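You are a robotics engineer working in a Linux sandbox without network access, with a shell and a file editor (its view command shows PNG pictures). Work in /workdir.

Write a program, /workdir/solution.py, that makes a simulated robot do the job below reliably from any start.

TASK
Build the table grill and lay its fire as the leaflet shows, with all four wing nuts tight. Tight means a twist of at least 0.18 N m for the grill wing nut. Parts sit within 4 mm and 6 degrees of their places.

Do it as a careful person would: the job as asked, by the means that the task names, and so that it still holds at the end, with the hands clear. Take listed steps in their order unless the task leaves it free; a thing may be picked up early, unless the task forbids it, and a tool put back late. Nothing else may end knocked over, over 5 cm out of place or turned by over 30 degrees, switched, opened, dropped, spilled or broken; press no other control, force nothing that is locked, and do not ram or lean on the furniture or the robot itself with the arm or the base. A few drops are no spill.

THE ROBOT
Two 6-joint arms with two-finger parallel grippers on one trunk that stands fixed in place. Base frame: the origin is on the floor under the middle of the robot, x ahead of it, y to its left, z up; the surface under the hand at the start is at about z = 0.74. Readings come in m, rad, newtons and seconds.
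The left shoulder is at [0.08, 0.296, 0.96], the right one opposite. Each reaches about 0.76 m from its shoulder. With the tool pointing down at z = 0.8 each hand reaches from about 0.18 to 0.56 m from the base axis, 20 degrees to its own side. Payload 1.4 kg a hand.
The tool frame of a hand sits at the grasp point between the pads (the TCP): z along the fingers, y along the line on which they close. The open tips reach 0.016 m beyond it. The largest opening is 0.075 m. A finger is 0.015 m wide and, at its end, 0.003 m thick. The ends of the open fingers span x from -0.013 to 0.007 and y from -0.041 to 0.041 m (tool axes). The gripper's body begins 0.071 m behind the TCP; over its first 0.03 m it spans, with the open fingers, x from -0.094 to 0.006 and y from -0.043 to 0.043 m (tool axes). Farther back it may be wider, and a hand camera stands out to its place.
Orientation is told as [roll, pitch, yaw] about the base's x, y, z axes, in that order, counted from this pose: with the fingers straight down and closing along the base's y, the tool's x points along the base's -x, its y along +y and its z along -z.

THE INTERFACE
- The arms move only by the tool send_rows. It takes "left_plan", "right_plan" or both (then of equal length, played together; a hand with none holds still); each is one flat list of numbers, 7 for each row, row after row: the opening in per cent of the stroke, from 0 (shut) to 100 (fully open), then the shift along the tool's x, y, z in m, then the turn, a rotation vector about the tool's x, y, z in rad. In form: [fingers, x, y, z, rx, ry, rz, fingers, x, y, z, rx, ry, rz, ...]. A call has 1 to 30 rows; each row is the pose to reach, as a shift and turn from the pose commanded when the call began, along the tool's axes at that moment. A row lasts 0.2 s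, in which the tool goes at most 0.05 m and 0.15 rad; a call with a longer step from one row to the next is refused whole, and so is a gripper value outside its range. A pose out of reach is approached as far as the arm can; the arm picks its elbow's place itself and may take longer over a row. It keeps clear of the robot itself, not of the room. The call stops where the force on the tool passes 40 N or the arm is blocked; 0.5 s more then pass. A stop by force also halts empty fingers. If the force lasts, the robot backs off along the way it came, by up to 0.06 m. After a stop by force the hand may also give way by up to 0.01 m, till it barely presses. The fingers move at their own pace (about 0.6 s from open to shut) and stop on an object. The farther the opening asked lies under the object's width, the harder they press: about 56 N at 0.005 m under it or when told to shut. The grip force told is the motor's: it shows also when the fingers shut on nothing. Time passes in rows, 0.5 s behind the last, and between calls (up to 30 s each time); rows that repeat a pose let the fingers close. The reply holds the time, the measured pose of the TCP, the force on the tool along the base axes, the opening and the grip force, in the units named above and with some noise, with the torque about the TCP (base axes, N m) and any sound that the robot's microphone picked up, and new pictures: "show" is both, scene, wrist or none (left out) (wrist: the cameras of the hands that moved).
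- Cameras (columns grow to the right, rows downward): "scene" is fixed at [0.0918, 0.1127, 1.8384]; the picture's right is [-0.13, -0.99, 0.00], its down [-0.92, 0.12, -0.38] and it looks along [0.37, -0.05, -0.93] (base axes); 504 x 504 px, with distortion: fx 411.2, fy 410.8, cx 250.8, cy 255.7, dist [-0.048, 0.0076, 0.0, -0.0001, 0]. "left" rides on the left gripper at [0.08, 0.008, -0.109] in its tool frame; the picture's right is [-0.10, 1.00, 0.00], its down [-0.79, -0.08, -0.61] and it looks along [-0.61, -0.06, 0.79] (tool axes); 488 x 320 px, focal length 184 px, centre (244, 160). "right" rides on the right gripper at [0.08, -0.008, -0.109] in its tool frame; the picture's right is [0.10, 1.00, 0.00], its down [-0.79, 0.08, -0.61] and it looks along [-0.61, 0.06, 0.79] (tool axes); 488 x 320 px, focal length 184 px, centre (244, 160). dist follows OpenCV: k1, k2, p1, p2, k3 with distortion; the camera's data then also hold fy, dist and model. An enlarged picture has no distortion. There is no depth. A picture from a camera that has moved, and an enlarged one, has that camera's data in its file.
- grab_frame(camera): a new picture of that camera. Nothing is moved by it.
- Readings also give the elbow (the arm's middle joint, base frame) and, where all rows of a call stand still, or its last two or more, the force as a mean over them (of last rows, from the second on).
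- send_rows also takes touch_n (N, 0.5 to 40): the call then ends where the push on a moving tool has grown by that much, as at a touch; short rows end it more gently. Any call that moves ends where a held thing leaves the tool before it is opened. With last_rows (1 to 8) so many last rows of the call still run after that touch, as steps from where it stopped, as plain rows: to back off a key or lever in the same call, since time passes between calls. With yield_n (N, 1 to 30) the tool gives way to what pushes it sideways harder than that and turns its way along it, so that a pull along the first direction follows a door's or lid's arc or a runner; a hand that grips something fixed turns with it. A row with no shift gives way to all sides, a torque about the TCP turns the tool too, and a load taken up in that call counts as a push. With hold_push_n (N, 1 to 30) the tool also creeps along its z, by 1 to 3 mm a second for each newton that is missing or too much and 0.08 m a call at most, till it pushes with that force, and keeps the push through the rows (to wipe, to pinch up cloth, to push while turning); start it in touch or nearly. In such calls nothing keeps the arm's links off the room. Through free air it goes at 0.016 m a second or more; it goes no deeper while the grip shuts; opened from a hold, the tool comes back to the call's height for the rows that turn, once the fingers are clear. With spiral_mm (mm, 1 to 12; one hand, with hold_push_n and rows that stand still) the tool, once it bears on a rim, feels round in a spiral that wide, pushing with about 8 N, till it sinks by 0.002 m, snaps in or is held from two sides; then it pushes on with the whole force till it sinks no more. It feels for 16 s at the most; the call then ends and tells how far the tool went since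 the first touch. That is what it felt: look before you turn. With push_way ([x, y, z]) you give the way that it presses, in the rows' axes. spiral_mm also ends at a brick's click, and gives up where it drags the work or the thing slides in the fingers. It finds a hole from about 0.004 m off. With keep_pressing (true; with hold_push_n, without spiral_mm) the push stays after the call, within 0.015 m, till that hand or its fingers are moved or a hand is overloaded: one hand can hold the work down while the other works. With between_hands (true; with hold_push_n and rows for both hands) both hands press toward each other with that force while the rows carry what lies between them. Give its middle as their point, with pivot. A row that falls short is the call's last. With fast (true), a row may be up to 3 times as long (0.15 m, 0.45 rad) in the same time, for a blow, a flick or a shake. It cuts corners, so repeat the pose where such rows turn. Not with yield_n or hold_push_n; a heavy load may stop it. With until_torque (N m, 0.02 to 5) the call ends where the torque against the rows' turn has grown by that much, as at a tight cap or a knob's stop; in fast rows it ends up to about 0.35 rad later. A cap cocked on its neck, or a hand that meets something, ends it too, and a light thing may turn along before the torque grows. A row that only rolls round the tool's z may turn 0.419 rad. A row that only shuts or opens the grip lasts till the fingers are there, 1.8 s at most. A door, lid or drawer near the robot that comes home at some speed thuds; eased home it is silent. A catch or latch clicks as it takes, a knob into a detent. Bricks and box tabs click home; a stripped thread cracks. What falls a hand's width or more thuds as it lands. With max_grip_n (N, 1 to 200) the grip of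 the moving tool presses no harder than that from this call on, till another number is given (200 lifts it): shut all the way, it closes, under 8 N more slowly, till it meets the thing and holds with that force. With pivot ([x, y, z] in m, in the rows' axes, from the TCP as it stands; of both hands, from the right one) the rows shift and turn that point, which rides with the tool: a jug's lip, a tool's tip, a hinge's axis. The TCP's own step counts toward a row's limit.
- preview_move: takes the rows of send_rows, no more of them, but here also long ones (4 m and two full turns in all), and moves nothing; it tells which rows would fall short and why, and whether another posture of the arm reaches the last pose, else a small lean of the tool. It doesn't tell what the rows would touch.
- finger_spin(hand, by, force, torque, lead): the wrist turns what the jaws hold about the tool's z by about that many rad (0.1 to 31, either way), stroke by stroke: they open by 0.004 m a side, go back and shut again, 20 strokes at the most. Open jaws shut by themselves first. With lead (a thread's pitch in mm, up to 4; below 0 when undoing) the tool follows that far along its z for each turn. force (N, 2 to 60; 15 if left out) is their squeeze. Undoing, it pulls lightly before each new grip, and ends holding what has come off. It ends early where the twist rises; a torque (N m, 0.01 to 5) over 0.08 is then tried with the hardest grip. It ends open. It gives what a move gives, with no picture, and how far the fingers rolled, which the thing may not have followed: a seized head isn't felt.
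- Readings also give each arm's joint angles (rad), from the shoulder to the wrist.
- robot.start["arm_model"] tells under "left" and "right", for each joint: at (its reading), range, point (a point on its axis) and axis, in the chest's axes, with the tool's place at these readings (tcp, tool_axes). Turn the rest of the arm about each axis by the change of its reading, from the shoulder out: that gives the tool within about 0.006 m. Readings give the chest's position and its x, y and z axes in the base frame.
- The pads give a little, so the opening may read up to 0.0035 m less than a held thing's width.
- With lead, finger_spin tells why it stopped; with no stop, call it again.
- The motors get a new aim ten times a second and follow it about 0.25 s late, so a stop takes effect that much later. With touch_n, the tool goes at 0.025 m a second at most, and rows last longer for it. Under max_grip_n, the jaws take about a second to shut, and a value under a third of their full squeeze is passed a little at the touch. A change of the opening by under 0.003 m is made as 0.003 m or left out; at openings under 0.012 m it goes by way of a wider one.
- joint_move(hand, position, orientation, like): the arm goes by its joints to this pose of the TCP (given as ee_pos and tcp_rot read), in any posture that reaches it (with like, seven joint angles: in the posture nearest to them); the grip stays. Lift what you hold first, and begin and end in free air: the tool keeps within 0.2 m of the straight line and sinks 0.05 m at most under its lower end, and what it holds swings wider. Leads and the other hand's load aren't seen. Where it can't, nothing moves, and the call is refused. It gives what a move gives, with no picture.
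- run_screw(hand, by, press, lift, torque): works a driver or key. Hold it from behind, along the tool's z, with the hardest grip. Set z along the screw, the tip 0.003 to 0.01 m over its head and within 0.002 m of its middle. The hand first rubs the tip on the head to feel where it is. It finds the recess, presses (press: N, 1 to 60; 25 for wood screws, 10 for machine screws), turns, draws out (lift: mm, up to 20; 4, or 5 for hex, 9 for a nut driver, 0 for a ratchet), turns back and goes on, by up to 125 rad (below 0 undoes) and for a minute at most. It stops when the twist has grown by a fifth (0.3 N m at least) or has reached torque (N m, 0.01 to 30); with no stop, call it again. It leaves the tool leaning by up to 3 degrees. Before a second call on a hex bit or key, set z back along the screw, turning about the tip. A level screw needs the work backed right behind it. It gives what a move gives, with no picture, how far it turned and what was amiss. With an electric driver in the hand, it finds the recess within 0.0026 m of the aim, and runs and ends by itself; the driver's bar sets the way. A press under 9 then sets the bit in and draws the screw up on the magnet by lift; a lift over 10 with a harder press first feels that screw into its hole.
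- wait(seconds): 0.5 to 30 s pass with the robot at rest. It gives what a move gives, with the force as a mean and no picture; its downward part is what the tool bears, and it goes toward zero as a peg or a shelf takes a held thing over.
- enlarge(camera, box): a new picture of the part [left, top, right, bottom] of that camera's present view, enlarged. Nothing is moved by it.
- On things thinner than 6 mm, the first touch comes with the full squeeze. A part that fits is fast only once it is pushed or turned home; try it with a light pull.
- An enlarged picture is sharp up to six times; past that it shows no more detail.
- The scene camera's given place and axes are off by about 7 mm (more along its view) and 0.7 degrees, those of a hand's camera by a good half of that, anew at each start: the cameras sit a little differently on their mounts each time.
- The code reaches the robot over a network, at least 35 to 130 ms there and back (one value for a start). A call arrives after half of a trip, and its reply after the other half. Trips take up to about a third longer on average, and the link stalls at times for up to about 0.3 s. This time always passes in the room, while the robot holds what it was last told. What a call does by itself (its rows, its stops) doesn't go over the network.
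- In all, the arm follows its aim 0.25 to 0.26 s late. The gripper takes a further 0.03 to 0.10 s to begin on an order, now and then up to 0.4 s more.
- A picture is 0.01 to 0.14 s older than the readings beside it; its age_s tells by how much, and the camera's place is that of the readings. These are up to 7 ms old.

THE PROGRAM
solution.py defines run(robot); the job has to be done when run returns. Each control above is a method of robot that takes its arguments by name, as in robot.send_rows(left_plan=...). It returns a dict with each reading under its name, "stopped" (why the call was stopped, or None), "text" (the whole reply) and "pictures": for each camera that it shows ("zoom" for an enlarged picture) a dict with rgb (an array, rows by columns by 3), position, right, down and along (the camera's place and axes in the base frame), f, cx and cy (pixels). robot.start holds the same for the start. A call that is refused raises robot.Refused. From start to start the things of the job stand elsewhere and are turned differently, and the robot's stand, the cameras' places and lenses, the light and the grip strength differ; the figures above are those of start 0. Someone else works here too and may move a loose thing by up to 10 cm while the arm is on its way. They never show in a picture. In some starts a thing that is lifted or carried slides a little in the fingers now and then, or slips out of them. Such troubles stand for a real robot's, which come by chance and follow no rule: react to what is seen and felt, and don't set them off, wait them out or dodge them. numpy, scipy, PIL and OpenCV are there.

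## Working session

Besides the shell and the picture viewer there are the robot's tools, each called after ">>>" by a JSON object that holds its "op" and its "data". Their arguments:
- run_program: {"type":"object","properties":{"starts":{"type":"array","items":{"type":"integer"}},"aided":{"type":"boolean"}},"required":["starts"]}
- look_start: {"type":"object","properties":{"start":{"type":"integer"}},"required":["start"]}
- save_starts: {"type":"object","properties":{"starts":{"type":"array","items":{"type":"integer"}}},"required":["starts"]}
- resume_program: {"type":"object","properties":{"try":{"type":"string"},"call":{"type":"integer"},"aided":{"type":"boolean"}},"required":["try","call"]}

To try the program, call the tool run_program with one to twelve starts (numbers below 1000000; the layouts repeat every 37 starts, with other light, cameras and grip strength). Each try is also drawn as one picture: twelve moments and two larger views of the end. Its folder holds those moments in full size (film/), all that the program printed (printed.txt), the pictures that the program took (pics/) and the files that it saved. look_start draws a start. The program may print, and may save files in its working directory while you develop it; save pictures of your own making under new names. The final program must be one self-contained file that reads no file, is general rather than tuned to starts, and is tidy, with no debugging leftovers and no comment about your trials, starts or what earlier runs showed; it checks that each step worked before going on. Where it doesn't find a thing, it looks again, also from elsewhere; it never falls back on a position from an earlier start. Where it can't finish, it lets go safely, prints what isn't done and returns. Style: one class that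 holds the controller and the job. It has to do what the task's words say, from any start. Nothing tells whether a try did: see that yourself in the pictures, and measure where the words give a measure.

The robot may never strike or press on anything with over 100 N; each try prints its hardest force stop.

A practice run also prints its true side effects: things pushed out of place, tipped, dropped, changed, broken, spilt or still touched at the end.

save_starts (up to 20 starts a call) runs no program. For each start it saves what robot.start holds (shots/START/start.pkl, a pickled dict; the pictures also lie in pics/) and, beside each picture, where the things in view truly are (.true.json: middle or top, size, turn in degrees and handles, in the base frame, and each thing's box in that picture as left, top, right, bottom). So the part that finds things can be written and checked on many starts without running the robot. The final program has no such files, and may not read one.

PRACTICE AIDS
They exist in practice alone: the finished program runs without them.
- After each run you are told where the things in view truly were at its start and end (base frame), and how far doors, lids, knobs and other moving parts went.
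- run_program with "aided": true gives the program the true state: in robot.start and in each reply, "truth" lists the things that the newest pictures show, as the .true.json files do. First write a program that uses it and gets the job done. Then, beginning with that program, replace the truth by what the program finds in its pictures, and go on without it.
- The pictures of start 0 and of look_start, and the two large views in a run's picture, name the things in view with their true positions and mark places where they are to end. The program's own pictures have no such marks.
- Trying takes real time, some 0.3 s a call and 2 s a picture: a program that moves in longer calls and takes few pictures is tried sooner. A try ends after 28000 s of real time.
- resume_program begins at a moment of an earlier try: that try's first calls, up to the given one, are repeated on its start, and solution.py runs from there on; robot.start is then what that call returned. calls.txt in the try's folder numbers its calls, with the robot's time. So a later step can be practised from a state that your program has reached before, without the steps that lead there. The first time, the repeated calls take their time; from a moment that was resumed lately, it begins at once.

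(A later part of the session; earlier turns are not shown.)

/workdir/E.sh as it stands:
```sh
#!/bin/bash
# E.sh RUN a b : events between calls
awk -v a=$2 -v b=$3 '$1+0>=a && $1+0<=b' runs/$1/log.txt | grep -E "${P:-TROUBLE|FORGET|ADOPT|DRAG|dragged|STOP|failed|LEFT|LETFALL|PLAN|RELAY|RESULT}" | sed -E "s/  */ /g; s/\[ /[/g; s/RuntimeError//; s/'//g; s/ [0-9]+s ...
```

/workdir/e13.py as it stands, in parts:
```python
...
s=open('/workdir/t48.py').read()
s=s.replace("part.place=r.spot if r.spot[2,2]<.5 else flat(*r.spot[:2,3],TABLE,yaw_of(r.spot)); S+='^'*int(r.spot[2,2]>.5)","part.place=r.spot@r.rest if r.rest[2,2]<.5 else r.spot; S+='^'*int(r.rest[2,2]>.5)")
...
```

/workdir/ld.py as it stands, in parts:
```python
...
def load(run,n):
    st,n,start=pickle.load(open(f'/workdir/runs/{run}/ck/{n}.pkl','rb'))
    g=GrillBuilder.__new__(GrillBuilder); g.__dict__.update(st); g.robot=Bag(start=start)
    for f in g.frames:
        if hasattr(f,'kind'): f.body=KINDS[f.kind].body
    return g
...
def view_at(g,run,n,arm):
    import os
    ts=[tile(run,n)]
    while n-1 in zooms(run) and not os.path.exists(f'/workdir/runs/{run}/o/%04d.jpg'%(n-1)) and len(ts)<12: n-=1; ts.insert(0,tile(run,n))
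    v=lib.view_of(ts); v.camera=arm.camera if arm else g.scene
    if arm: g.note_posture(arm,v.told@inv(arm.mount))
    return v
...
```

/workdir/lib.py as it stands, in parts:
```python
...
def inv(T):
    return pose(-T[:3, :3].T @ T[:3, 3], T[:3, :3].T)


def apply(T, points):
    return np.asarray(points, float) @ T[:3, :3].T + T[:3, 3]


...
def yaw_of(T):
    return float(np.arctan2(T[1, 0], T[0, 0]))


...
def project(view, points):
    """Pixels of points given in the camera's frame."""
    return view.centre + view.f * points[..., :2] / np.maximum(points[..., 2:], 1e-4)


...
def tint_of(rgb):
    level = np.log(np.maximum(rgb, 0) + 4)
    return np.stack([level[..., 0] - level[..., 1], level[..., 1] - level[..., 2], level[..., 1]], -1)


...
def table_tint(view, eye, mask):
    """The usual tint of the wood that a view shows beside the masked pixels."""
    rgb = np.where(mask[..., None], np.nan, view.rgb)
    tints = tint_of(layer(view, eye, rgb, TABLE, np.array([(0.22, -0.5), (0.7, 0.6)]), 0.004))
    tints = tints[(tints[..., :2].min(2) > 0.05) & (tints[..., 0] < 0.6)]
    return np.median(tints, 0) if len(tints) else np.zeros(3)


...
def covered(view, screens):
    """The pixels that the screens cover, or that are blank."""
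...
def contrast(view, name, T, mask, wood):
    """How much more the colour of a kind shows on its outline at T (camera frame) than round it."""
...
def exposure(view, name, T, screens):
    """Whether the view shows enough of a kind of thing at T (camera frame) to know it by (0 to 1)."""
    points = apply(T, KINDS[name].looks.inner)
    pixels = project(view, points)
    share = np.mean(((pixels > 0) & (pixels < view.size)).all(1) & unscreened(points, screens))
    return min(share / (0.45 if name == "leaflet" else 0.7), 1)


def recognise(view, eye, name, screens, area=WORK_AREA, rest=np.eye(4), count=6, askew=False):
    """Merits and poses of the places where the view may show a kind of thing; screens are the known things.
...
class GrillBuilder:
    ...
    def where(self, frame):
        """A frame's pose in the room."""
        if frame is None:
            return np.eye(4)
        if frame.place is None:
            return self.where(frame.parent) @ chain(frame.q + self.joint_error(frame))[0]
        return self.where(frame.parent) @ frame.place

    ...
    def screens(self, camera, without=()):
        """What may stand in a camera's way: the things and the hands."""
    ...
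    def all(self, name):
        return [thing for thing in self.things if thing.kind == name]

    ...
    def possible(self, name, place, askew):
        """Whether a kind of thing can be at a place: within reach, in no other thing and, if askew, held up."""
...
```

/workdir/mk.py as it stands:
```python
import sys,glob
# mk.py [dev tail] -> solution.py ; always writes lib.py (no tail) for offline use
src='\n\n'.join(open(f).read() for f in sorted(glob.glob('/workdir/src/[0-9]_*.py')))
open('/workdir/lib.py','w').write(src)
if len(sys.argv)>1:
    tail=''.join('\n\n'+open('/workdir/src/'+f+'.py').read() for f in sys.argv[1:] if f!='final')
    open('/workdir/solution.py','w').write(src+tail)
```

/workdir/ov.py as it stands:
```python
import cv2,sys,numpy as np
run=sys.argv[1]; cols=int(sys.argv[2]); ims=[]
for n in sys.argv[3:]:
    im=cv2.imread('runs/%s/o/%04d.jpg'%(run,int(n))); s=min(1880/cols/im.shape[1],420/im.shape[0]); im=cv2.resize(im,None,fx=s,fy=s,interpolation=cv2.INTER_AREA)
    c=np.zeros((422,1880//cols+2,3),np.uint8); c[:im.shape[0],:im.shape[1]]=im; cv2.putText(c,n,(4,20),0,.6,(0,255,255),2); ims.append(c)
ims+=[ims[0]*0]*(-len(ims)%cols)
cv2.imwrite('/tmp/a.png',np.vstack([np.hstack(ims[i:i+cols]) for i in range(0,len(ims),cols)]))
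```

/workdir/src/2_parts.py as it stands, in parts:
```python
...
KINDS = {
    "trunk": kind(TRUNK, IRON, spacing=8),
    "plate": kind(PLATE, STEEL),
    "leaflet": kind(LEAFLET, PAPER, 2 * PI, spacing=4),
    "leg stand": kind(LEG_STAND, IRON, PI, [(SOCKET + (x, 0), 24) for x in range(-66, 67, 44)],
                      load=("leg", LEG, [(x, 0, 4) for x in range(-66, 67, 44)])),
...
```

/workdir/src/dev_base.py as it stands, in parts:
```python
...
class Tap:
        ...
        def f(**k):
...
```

```bash
cd /workdir && grep -E "leaflet" runs/067_start80/log.txt | sed -E 's/  */ /g' | cut -c1-120; grep -h -E "see leaflet" runs/06[017]_*/log.txt | awk '{printf "%s:%s ", $1,$6}'; echo; P="forced|held|see|STOP|anchor|lower" N=200 ./E.sh 067_start101 1705 1723 | cut -c1-110; n=$(grep "ADOPT leaflet" runs/067_start80/log.txt | cut -d' ' -f1); python3 ov.py 067_start80 2 10 $n; cat > t87.py <<'E'
from ld import *
import glob,os
np.set_printoptions(precision=3)
o=[]
for r in sorted(glob.glob('runs/06[017]_*')+glob.glob('runs/05[89]_*')):
    try:
        n=min(int(f[:-4]) for f in os.listdir(r+'/ck')); g=load(r[5:],n); s=g.all('leg stand')[0]; l=g.all('leaflet')[0]
        o.append('%d:%.0f,%.0f,%.0f'%(int(r[14:])%37,*((l.place-s.place)[:2,3]*1000),np.degrees(yaw_of(l.place))))
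    except Exception as e: o.append(r[5:]+'?')
print(' '.join(o))
E
python3 t87.py
```

```text
85 134s ADOPT leaflet [ 372.1 -500.6 741.9] up [ 0.2 0.2 100. ] 
85 134s see leaflet 33 0.44 41 [ 9.4 -0.1 0.3 0.7 0.4 79.4] m1.8
13:0.83 10:0.69 13:0.74 13:0.82 13:0.74 13:0.78 13:0.77 16:0.69 8:0.74 13:0.78 13:0.71 10:0.75 77:0.88 19:0.86 10:0.79 10:0.77 13:0.73 10:0.89 10:0.75 13:0.78 10:0.74 10:0.86 10:0.80 16:0.78 16:0.77 13:0.82 13:0.75 13:0.76 85:0.44 10:0.83 13:0.74 16:0.83 13:0.85 13:0.80 13:0.76 13:0.76 
1705 see nudge [-8.1 -0.9 -1.3] -> [-7.3 -1.4 -1.2] [2.5 -25 51 -33 -6.1 -12]
1706 anchor moved [6.5 2.1 6. ]
1707 see nudge [1.2 1.8 4.7] -> [0.1 -0.3 -1.6] [0.3 14 -2.8 4. -3.9 6.7]
1708 see nudge [0.1 -0.3 -1.6] -> [-1.9 -0.8 1.4] [0.8 -7.3 2. 7.2 1.1 -3.4]
1710 see plate 10 0.62 2997 [0.5 1.8 1. 1.6 1.9 -4.1] m1.5
1710 see bowl 12 0.73 358 [-0. 0.3 0.4 -0.2 -0.2 0.4] m1.3
1711 see plate 10 0.73 2074 [0.2 0.4 -0.1 -0.5 -0.1 -0.6] m0.6
1711 see shield 17 0.71 155 [-0. -0.3 -0.6 -0. 1.9 -0.5] m0.9
1711 see shield 17 0.73 186 [-0.6 0. 1. 0. 8. -0.1] m0.1
1712 see nudge [-3.5 -0.5 -0.4] -> [4. 0.6 6.1] [-1.4 6.4 -36 6.9 -6.8 4.9]
1713 anchor moved [-1.4 -0.1 -2.2]
1714 see nudge [2.1 0.4 3.9] -> [-2.5 -1.5 -2.7] [-0.9 9. 8.4 3.7 5.3 -6.4]
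1715 see nudge [-2.5 -1.5 -2.7] -> [-3.2 -1.1 -1.2] [3.8 0.7 -6.9 7.8 -3.4 5.6]
1716 see nudge [-3.2 -1.1 -1.2] -> [-2.4 -1.2 -1.1] [0.5 0.9 -1.8 -1.2 -3.1 -2.7]
1717 see nudge [-2.4 -1.2 -1.1] -> [-2.7 -1.2 -1.3] [-0.6 -0.3 1.2 0.1 2.1 0.7]
1718 see nudge [-2.7 -1.2 -1.3] -> [-2.5 -2.4 -0.9] [-1. -12 23 -12 -1.6 -2.2]
1719 see nudge [-2.5 -2.4 -0.9] -> [-3.2 -1.7 -1.9] [-0.3 -7.5 18 -11 5. -0. ]
1722 see plate 10 0.62 3027 [1. 2.8 -1.2 0.6 1.7 -3.2] m2.5
1722 see bowl 12 0.74 352 [-0. 0.5 0.3 -0.3 -0.2 0.2] m1.5
1723 see plate 10 0.73 2073 [-0. 0.3 0.1 -1.4 -0. -0.1] m0.8
1723 see shield 17 0.65 157 [0.4 -0.3 -0.3 0.1 -0.2 -0.9] m0.6
1723 see shield 17 0.74 188 [-1.2 -0.1 0.8 -1.1 16 -0.3] m0.3
1723 lower [0. 0. 11] -> [-3.6 -1.8 23 -1.2 -10 -2. ] F5 
1:137,-129,-2 11:77,-157,1 13:114,-32,2 19:80,-109,-3 20:132,-156,-8 21:60,-48,2 5:93,-96,0 9:142,-53,3 11:77,-157,2 12:138,-220,-4 13:114,-32,2 15:136,-161,0 17:94,-65,0 4:113,-152,-5 5:93,-96,0 9:142,-53,3 25:123,-22,-2 26:138,-95,2 27:138,-143,6 28:130,-81,4 29:55,-140,1 30:143,-87,1 31:133,26,5 32:122,-108,3 33:144,-163,-3 34:146,-90,-2 35:140,-24,5 36:126,-79,-4 1:133,-133,-2 5:90,-120,-1 6:100,-131,12 8:82,4,11 16:54,-160,3 17:83,-69,0 19:76,-93,-2 20:122,-143,-7 21:63,-56,3 22:144,-112,-1 24:131,-43,6 27:139,-145,6 27:140,-145,7 1:142,-134,-2 3:95,-108,12 4:105,-159,-5 6:-246,-645,39 7:83,-82,-3 8:84,-3,9 10:156,-104,-0 11:78,-167,1 16:55,-169,2 17:89,-73,-1 21:59,-51,3
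```

View /tmp/a.png

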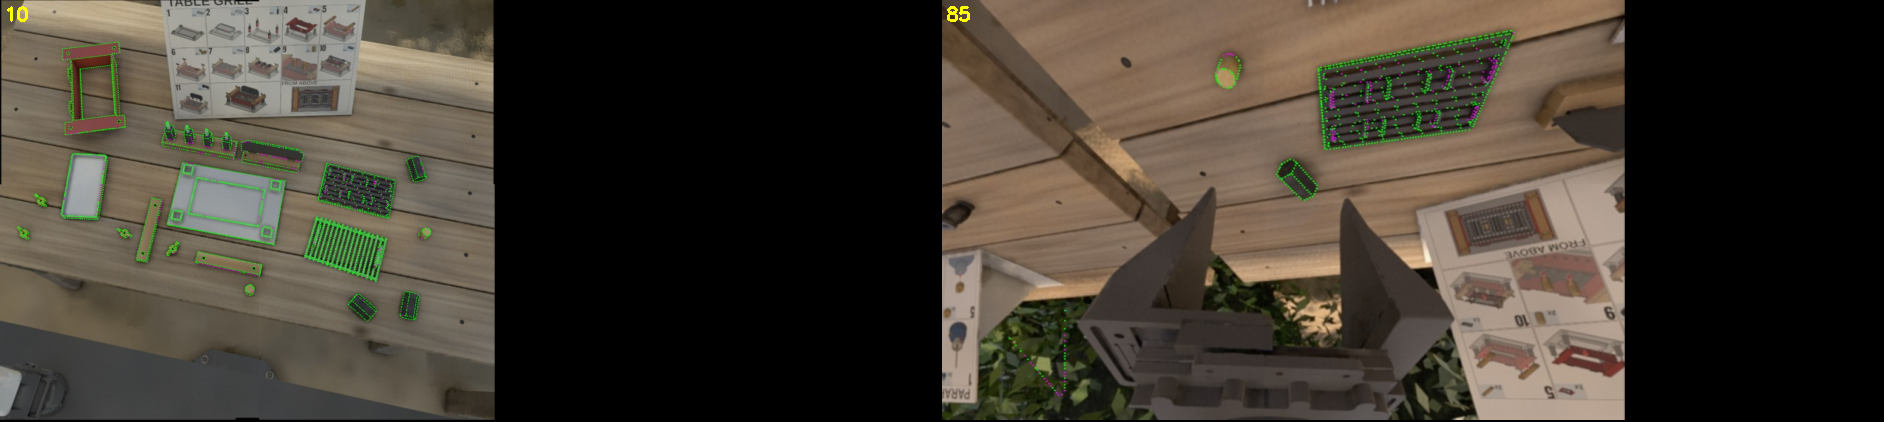

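```bash
cd /workdir && grep -n "leaflet" src/2_parts.py | cut -c1-200; grep -n -A8 "^def kind" src/2_parts.py;  grep -n "PAPER" src/2_parts.py | head -1; cat > t88.py <<'E'
from ld import *
import os
np.set_printoptions(precision=3)
r='067_start80'; n=min(int(f[:-4]) for f in os.listdir(f'runs/{r}/ck')); g=load(r,n); g.things.remove(g.all('leaflet')[0])
for k,arm in ((10,None),(85,g.arms[1])):
    if not arm:
        for a in g.arms: a.parked=True; a.joints.q=np.array([1.5*a.side,.2,.15,-.35,-.55*a.side,-1.9*a.side])
    v=view_at(g,r,k,arm); eye=g.where(v.camera); sc=g.screens(v.camera); mask=covered(v,sc); wood=table_tint(v,eye,mask)
    for m,p in recognise(v,eye,'leaflet',sc)[:4]:
        T=inv(eye)@p; u=project(v,apply(T,KINDS['leaflet'].looks.inner)); u=u[((u>0)&(u<v.size-1)).all(1)].astype(int)
        print(k,'%.2f'%m,p[:3,3],'%.0f'%np.degrees(yaw_of(p)),'exp %.2f con %.2f'%(exposure(v,'leaflet',T,sc),contrast(v,'leaflet',T,mask,wood)),g.possible('leaflet',p,False),np.median(tint_of(v.rgb[u[:,1],u[:,0]])-wood,0) if len(u) else '')
E
python3 t88.py
```

```text
76:    "leaflet": kind(LEAFLET, PAPER, 2 * PI, spacing=4),
47:def kind(solids, colour, period=PI, holes=(), spacing=1.5, bars=None, load=None, faces=1, **more):
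48-    """A kind of thing; it is the same when turned by the period about z, or rolled about y to one of so many faces.
49-
50-    Bars is a box that holds a row of like edges, which count less since one is easily taken for the next.
51-    A stand is known by its load.
52-    """
53-    body = looks = shape(solids, holes, spacing)
54-    if bars is not None:
55-        body.span[((body.points > bars.min(0) * MM) & (body.points < bars.max(0) * MM)).all(1)] *= 0.15
39:PAPER = (-0.14, -0.14, 0.5), (0.1, 0.14, 0.8)
10 0.68 [0.722 0.02  0.741] 12 exp 1.00 con 0.66 True [-0.116 -0.159  0.393]
10 0.67 [0.721 0.019 0.74 ] 12 exp 1.00 con 0.66 True [-0.117 -0.158  0.389]
10 0.66 [0.721 0.019 0.74 ] 12 exp 1.00 con 0.66 True [-0.117 -0.159  0.389]
10 0.64 [0.72  0.019 0.74 ] 12 exp 1.00 con 0.64 True [-0.116 -0.158  0.411]
85 0.23 [ 0.39  -0.537  0.739] 29 exp 1.00 con 0.30 True [-0.079 -0.049 -0.06 ]
85 0.22 [ 0.361 -0.487  0.739] 29 exp 1.00 con 0.23 True [-0.03  -0.044 -0.021]
85 0.21 [ 0.431 -0.616  0.74 ] 29 exp 1.00 con 0.23 True [-0.037 -0.05   0.023]
85 0.19 [ 0.384 -0.526  0.739] 29 exp 1.00 con 0.27 True [-0.036 -0.027 -0.046]
```

```bash
cd /workdir && for r in 77 90 95; do echo == $r; n=$(grep -m1 "leg does not go home" runs/067_start$r/log.txt | cut -d' ' -f1); P="PLAN|lower|held|STOP|failed|RELAY|RESULT|TROUBLE|FORGET|ADOPT" N=27 W=105 ./E.sh 067_start$r $((n-24)) $((n+110)) | awk '{a[NR]=$0} END{for(i=1;i<=NR;i++) if(i<11||i>NR-7) print a[i]}'; done
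```

```text
== 77
433 lower [-1.7 1.9 9.9] -> [0.3 0. 13 -5.5 -10 0.9] F1 
438 lower [-0. -0. -2.] -> [0.4 -0.4 11 -5.3 -8.1 3.6] F6 
443 lower [-0. -0. -7.] -> [0.5 -0.4 10 -4.7 -6.2 5.3] F7 
448 lower [-0. -0. -14] -> [0.5 -0.6 9.5 -6.7 -4.1 11] F10 
453 lower [-0. -0. -25] -> [0.6 -0.7 9. -6.3 -4.5 12] F16 
453 set_in failed (the leg does not go home)
480 lower [0. 0. 7.6] -> [1.8 -0.7 18 -1.9 -9.1 -3.5] F6 
498 lower [-1. 1.5 9.7] -> [0.4 -0.4 12 -3.4 -4.3 -2.5] F2 
503 lower [-0. -0. -2.] -> [0.4 -0.5 10 -3.2 -3.4 5.1] F5 
508 lower [-0. -0. -7.] -> [0.5 -0.6 10 -4.3 -3. 5.8] F6 
513 lower [-0. -0. -14] -> [0.5 -0.8 8.8 -3.1 -2.1 10] F10 
518 lower [-0. -0. -25] -> [0.6 -1. 8.3 -4.5 -2.5 11] F15 
518 set_in failed (the leg does not go home)
545 lower [0. 0. 7.6] -> [0.4 -0.6 11 -0.8 -0.9 -3.2] F1 
550 lower [-0. -0. -2.] -> [0.5 -0.8 9.6 -0.7 -0.4 4.4] F6 
555 lower [-0. -0. -7.] -> [0.6 -0.8 8.5 -3.1 0.4 9.3] F8 
560 lower [-0. -0. -14] -> [0.5 -1. 8.2 -2.6 -0.2 9. ] F10 
== 90
169 lower [0. 0. 7.6] -> [-0.6 -0.3 12 0.9 7.7 -2.6] F1 
174 lower [-0. -0. -2.] -> [-0.4 -0.2 12 14 -3.5 -3.1] F6 
179 lower [-0. -0. -7.] -> [-0.3 -0.3 11 12 -3.4 -8.2] F6 
184 lower [-0. -0. -14] -> [-0.2 -0.4 10 13 -4.9 -15] F10 
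189 lower [-0. -0. -25] -> [-0.2 -0.5 10 14 -6.8 -19] F14 
189 set_in failed (the leg does not go home)
216 lower [0. 0. 7.6] -> [0.9 -0.4 15 -2.9 -0.6 5.6] F3 
234 lower [1.6 0.2 5.9] -> [2.9 -0.3 15 -1. -4.9 -1.1] F4 
251 lower [1.1 0.5 5.9] -> [6.3 -3.9 17 -14 -16 3.1] F2 
270 lower [-2.6 2.6 7.3] -> [0. -0.2 12 -12 -9.1 4.4] F1 
275 lower [-0. -0. -2.] -> [0. -0.5 11 2.7 -8. -11] F4 
280 lower [-0. -0. -7.] -> [0.3 -0.3 10 1.6 -6.3 -11] F6 
285 lower [-0. -0. -14] -> [0.2 -0.4 10 2.5 -7. -13] F8 
290 lower [-0. -0. -25] -> [0.1 -0.5 10 3.3 -8.2 -16] F13 
290 set_in failed (the leg does not go home)
== 95
250 lower [0. 0. 7.6] -> [2.5 0. 14 0.2 1.1 -1.8] F8 
255 lower [-0. -0. -2.] -> [2.5 -0. 13 0. -0.1 -1.9] F13 
260 lower [-0. -0. -7.] -> [2.6 -0.1 12 -0.4 -5.5 -1.7] F14 
265 lower [-0. -0. -14] -> [2.9 -0.2 12 -1.3 -8.4 -1. ] F20 
270 lower [-0. -0. -25] -> [3.5 -0.3 11 -1.6 -13 -0.4] F24 
270 set_in failed (the leg does not go home)
305 lower [0. 0. 7.6] -> [-1. 0. 26 9. 491 5.3] F10 
330 lower [0.6 -0. 11] -> [0.6 -0.2 7. -2.9 -10 -25] F6 
335 lower [-0. -0. -2.] -> [2.4 0. 1.8 7. -14 -17] F8 
340 lower [-0. -0. -7.] -> [4.3 0. 1.6 10 -22 -8.4] F11 
340 set_in failed (the leg does not go home)
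368 lower [0. 0. 7.6] -> [0.5 -0.2 16 -5.6 54 48] F11 
```

```bash
cd /workdir && wc -l src/*.py && cat src/6_find.py
```

```text
   191 src/1_geometry.py
   175 src/2_parts.py
   315 src/3_vision.py
   217 src/4_arm.py
   420 src/5_job.py
   228 src/6_find.py
   297 src/7_plan.py
   569 src/8_work.py
   137 src/dev_base.py
     5 src/dev_cal.py
     4 src/dev_show.py
    23 src/dev_x1.py
    23 src/dev_x10.py
    29 src/dev_x11.py
    21 src/dev_x12.py
    19 src/dev_x13.py
    21 src/dev_x14.py
    30 src/dev_x15.py
    10 src/dev_x16.py
    19 src/dev_x2.py
     3 src/dev_x3.py
    20 src/dev_x4.py
    18 src/dev_x5.py
    15 src/dev_x6.py
    27 src/dev_x7.py
     3 src/dev_x8.py
    12 src/dev_x9.py
  2851 total
    # ------------------------------------------------------------ finding the things

    def all(self, name):
        return [thing for thing in self.things if thing.kind == name]

    def missing(self):
        """How many things of each kind are not known at present, the big ones first."""
        names = "plate, leaflet, bowl, rack, grate, pan, shield stand, leg stand, handle, log, nut, lighter".split(", ")
        names += [KINDS[stand].load[0] for stand in ("leg stand", "shield stand") if self.all(stand)]
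        counts = {name: len(getattr(KINDS[name], "seats", [0])) - len(self.all(name)) for name in names}
        return {name: count for name, count in counts.items() if count > 0}

    def drawn_on(self, thing):
        """Whether a thing is a stand that lacks some of its load, so that it would not be known again."""
        load = KINDS[thing.kind].load
        return load and len(self.group(thing)) <= len(load[2])

    def forget(self, thing, mistaken=True):
        """Give up a thing, to look for it first where it was thought to be, and warily if that was mistaken."""
        if thing.parent in self.all(f"{thing.kind} stand") and not self.drawn_on(thing.parent):
            thing = thing.parent
        if mistaken and thing.parent is None:
            self.phantoms.append(thing)
        self.clues.insert(0, (thing.kind, self.where(thing)[:2, 3]))
        self.things = [other for other in self.things if other is not thing and other.parent is not thing]
        for arm in self.arms:
            if arm.held is thing:
                arm.held, arm.bias = None, arm.empty_bias

    def distance(self, point):
        """How far a point is from the nearer arm's foot."""
        return min(norm(point[:2] - arm.foot[:2, 3]) for arm in self.arms)

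    def stock(self, stand, view=None, least=0.6):
        """Enter missing parts in the empty places of their stand; with a view, only those that it shows there."""
        name, _, spots = KINDS[stand.kind].load
        for spot in np.array(spots) * MM:
            if name in self.missing() and all(norm(part.place[:3, 3] - spot) > 0.01 for part in self.group(stand)[1:]):
                part = self.add_thing(name, stand, pose(spot), spread_of((0.6, 0.6, 0.2), (10, 10, 20)))
                if view and self.measure(view, part, least=least, wide=True).score < least:
                    self.things.remove(part)

    def adopt(self, view, name, place, rest, askew):
        """Enter a thing that a view shows at this place, with its load if it is a stand."""
        thing, upright = self.add_thing(name, None, place, 1.5 * ASKEW), place @ inv(rest)
        if not askew:
            self.lay(thing, flat(*upright[:2, 3], TABLE, yaw_of(upright)) @ rest, 12)
        if KINDS[name].load:
            self.stock(thing)
        self.measure(view, thing, least=0.2)
        self.sites.append(upright[:2, 3])
        if name == "plate":
            self.plate = thing

    def gather(self, view, names, least, area=WORK_AREA, fallen=False, lodged=False):
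        """Enter those missing things of these kinds that a view shows; with fallen, however they lie."""
        for stand in [stand for name in names for stand in self.all(f"{name} stand")]:
            self.stock(stand, view, 0.69)
        for name in [name for name in self.missing() if name in names]:
            eye, screens, found = self.where(view.camera), self.screens(view.camera), []
            phantoms, count = [old.place for old in self.phantoms if old.kind == name], self.missing().get(name, 0)
            for rest, askew in lies_of(name, fallen, lodged):
                for merit, place in recognise(view, eye, name, screens, area, rest, 2 * (count + 2 - askew), askew):
                    false = sum(norm((old - place)[:2, 3]) + norm((old - place)[2, :3]) / 8 < 0.025 for old in phantoms)
                    found.append((merit - 0.12 * min(false, 2) - 0.07 * askew, place, rest, askew))
            for merit, place, rest, askew in sorted(found, key=lambda find: 0.1 * (find[2][2, 2] < 0.7) - find[0]):
                if merit > least and name in self.missing() and self.possible(name, place, askew):
                    if merit * exposure(view, name, inv(eye) @ place, self.screens(view.camera)) > least:
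                        self.adopt(view, name, place, rest, askew)
            for stand in self.all(f"{name} stand"):
                self.stock(stand, view)

    def possible(self, name, place, askew):
        """Whether a kind of thing can be at a place: within reach, in no other thing and, if askew, held up."""
        body = KINDS[name].body
        points = apply(place, np.r_[body.cloud, body.inner])
        gap = min(clearance(body, apply(inv(place), self.cloud())),
                  *(clearance(thing.body, apply(inv(self.where(thing)), points)) for thing in self.things))
        near = self.distance(place[:3, 3]) < 0.7 + body.high[:2].max()
        return near and gap > -0.006 and not (askew and abs(min(gap, points[:, 2].min() - TABLE)) > 0.006)

    def survey(self, names, fallen=False):
        """Look for things with the scene camera."""
        self.park(*self.arms)
        lens = self.robot.start["pictures"]["scene"]
        corners = np.vstack([block(*WORK_AREA.T, (TABLE, TABLE + 0.05)), (0.85, 0, 1.0)])
        view = self.picture_of(self.scene, corners, zoom=2.9 * 411 / lens["f"])
        self.gather(view, names, 0.55, fallen=fallen)
        self.gather(view, [name for name in names if KINDS[name].load], 0.45)  # wood shows faintly on the table's wood

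    def viewpoints(self, arm, target, distance):
        """Tool poses from which the hand's camera sees a point past the fingers, with their costs, the best first."""
        heading = np.arctan2(*(target - arm.foot[:3, 3])[1::-1])
        sighted = arm.mount[:3, 3] + distance * np.array([-0.29, 0, 0.957])
        tools = np.array([tool_pose(target, heading + yaw, tilt) @ pose(-sighted)
                          for yaw in np.arange(-1.75, 1.8, 0.25) for tilt in np.arange(-0.3, 0.8, 0.15)])
        room = leeway(self.posture(arm, tools))
        slant = np.arccos((((tools @ arm.mount)[:, 2, 3] - target[2]) / distance).clip(-1, 1))
        costs = slant ** 2 + 3 * (0.25 - room).clip(0)
        cloud = self.hazards(arm)
        load = arm.held and (arm.held.body, arm.held.place)
        return ((costs[i], tools[i]) for i in np.argsort(costs)[:120]
                if room[i] > 0.05 and hand_clearance(tools[i], STROKE, cloud, load, 0.04) > 0.03)

    def visit(self, target, distance):
        """Bring the free hand's camera that is best placed for it over a point. Gives its arm, if one gets there."""
        choices = [(*found, arm) for arm in self.arms if not arm.held
                   for found in islice(self.viewpoints(arm, target, distance), 1)]
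        if not choices:
            return None
        _, tool, arm = min(choices, key=lambda choice: choice[0])
        self.open_to(arm, STROKE)
        self.travel(arm, tool)
        return arm

    def scan(self, spot, names=(), least=0.6, fallen=False, lodged=False):
        """Check the things round a spot of the table with a hand's camera, and look for missing ones there."""
        arm = self.visit(np.r_[spot[:2], TABLE], 0.32)
        if not arm:
            return
        view, lost = self.picture(arm.camera, ((0, 0), (488, 300)), 1.9), []
        near = [thing for thing in self.things if thing.parent is None and thing.kind not in ("trunk", "leaflet")
                and norm(thing.place[:2, 3] - spot[:2]) < 0.2]
        for thing in near:
            fit = self.measure(view, thing, least=0.55, wide=True)
            shown = exposure(view, thing.kind, fit.T, self.screens(view.camera, self.group(thing)))
            if fit.score < 0.42 and shown == 1 and not self.drawn_on(thing):
                lost.append(thing.kind)
                if thing is not self.plate:
                    self.forget(thing)
        self.gather(view, set(names) & {"leaflet"}, least)
        area = np.clip(spot[:2] + np.array([[-1], [1]]) * (0.14 if lodged else 0.22), *WORK_AREA)
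        self.gather(view, [*names, *lost], least, area, fallen, lodged)
        if "plate" in lost:
            self.find_plate()

    def confirm(self, part, least, lodged):
        """Find a part that was seen from afar anew from near by, where it shows better how it lies."""
        arm = self.visit(part.place[:3, 3], 0.21)
        if arm:
            view = self.picture_of(arm.camera, self.corners(part), 0.07, zoom=2.9)
            self.things.remove(part)
            count = len(self.things)
            self.gather(view, [part.kind], least, part.place[:2, 3] + np.array([[-0.06], [0.06]]), True, lodged)
            if len(self.things) == count:
                self.phantoms.append(part)

    def search(self, names, fallen=False, sweeps=1):
        """Look for the missing things of these kinds: where they were, from above, on other things, then all over."""
        def scan(spots, least, lodged=False):
            for spot in spots:
                known = list(self.things)
                wanted = [name for name in self.missing() if name in names and (name in ORDER or not lodged)]
                if wanted and spot is None:
                    self.survey(wanted, fallen)
                elif wanted:
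                    self.scan(spot, wanted, least, fallen, lodged)
                for part in [thing for thing in self.things if thing not in known]:
                    if fallen and part.kind in ORDER and not part.parent and part.body.high[0] < 0.03:
                        self.confirm(part, least - 0.1, lodged)

        def nearest(spots):
            return sorted(spots, key=lambda spot: sum(norm(spot - clue) for clue in clues))

        clues = [spot for name, spot in self.clues if name in names][:2]
        scan(clues and [*clues, None], 0.6)
        big = [thing for thing in self.things[1:] if fallen and not thing.parent and 0.06 < thing.body.high[0] < 0.13]
        for least, shift in [(0.6, np.zeros(2)), (0.47, np.array([0.05, 0.1]))][:sweeps]:
            spots = nearest([*clues, *SWEEP] + shift)
            scan(spots[:4], least)
            scan(nearest(thing.place[:2, 3] + shift / 3 for thing in big)[:3], least, True)
            scan(spots[4:], least)
        self.clues = [(name, spot) for name, spot in self.clues if name in self.missing()]

    def find_plate(self):
        """Find the foot plate again, with all that stands on it, after it has been shifted."""
        place = self.where(self.plate)
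        arm = self.visit(place[:3, 3], 0.32)
        view = self.picture_of(arm.camera if arm else self.scene, self.corners(self.plate), 0.12)
        screens = self.screens(view.camera, self.group(self.plate))
        area = place[:2, 3] + np.array([[-0.13], [0.13]])
        spots = [spot for _, spot in recognise(view, self.where(view.camera), "plate", screens, area)]
        for spot in [*spots, place]:
            yaw = yaw_of(place) + wrap(yaw_of(spot) - yaw_of(place), PI)
            self.lay(self.plate, flat(*spot[:2, 3], TABLE, yaw), 25)
            if self.measure(view, self.plate, least=0.55).score > 0.55:
                return
        raise RuntimeError("the foot plate is not found again")

    def calibrate(self, arm):
        """Learn where the fingers are in the camera's view, then the arm's errors from views of the foot plate."""
        self.travel(arm, tool_pose((0.3, 0.33 * arm.side, 0.89), 0, -0.25))
        for opening in (STROKE, 0.025, 0.05):
            self.set_fingers(arm, opening)
            view = self.picture(arm.camera, ((164, 105), (324, 210)), 3)
            view.faint = 0.14
            self.measure(view, arm.tool, list(zip(FINGER_TIPS, finger_places(arm.width))), 0.3)
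        done = []
        for distance in (0.30, 0.25, 0.22):
            tools = [tool for _, tool in islice(self.viewpoints(arm, self.where(self.plate)[:3, 3], distance), 40)]
            if tools:
                done.append(max(tools, key=lambda tool: min([norm(rotvec(inv(tool) @ t)) for t in done], default=0)))
                self.travel(arm, done[-1])
                if self.look(arm.camera, self.plate, margin=0.05 / len(done)).score < SEEN:
                    self.find_plate()
                    self.park(arm)
                    self.look(self.scene, self.plate, 0.1)  # it tells a shift of the plate from an error of the arm

    def best_of(self, view, thing, places, spread):
        """Measure a thing from that one of these places from which it fits a view best; if none does, it stays."""
        before, fits = (thing.place, self.cov.copy()), []
        self.doubt(thing, spread)
        for thing.place in places:
            fits.append(self.fit(view, thing, [(thing.body, np.eye(4))], self.screens(view.camera, [thing])))
        most = max(len(fit.points) for fit in fits)
        thing.place = places[np.argmax([fit.score * min(len(fit.points), 0.5 * most) for fit in fits])]
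        fit = self.measure(view, thing)
        if fit.score < SEEN:
            thing.place, self.cov = before
        return fit

    def examine(self, view, part, wide=True):
        """Measure a part; a doubtful nut, whose hub fits in any turn, is tried in other turns as well."""
        fit = self.measure(view, part, least=KINDS[part.kind].seen, wide=wide)
        if part.kind == "nut" and fit.score < 0.63 and len(fit.points):
            places = [part.place @ flat(0, 0, 0, turn) for turn in np.arange(-4, 4) * PI / 8]
            return self.best_of(view, part, places, spread_of(1.5, (0, 0, 120)))
        return fit
```

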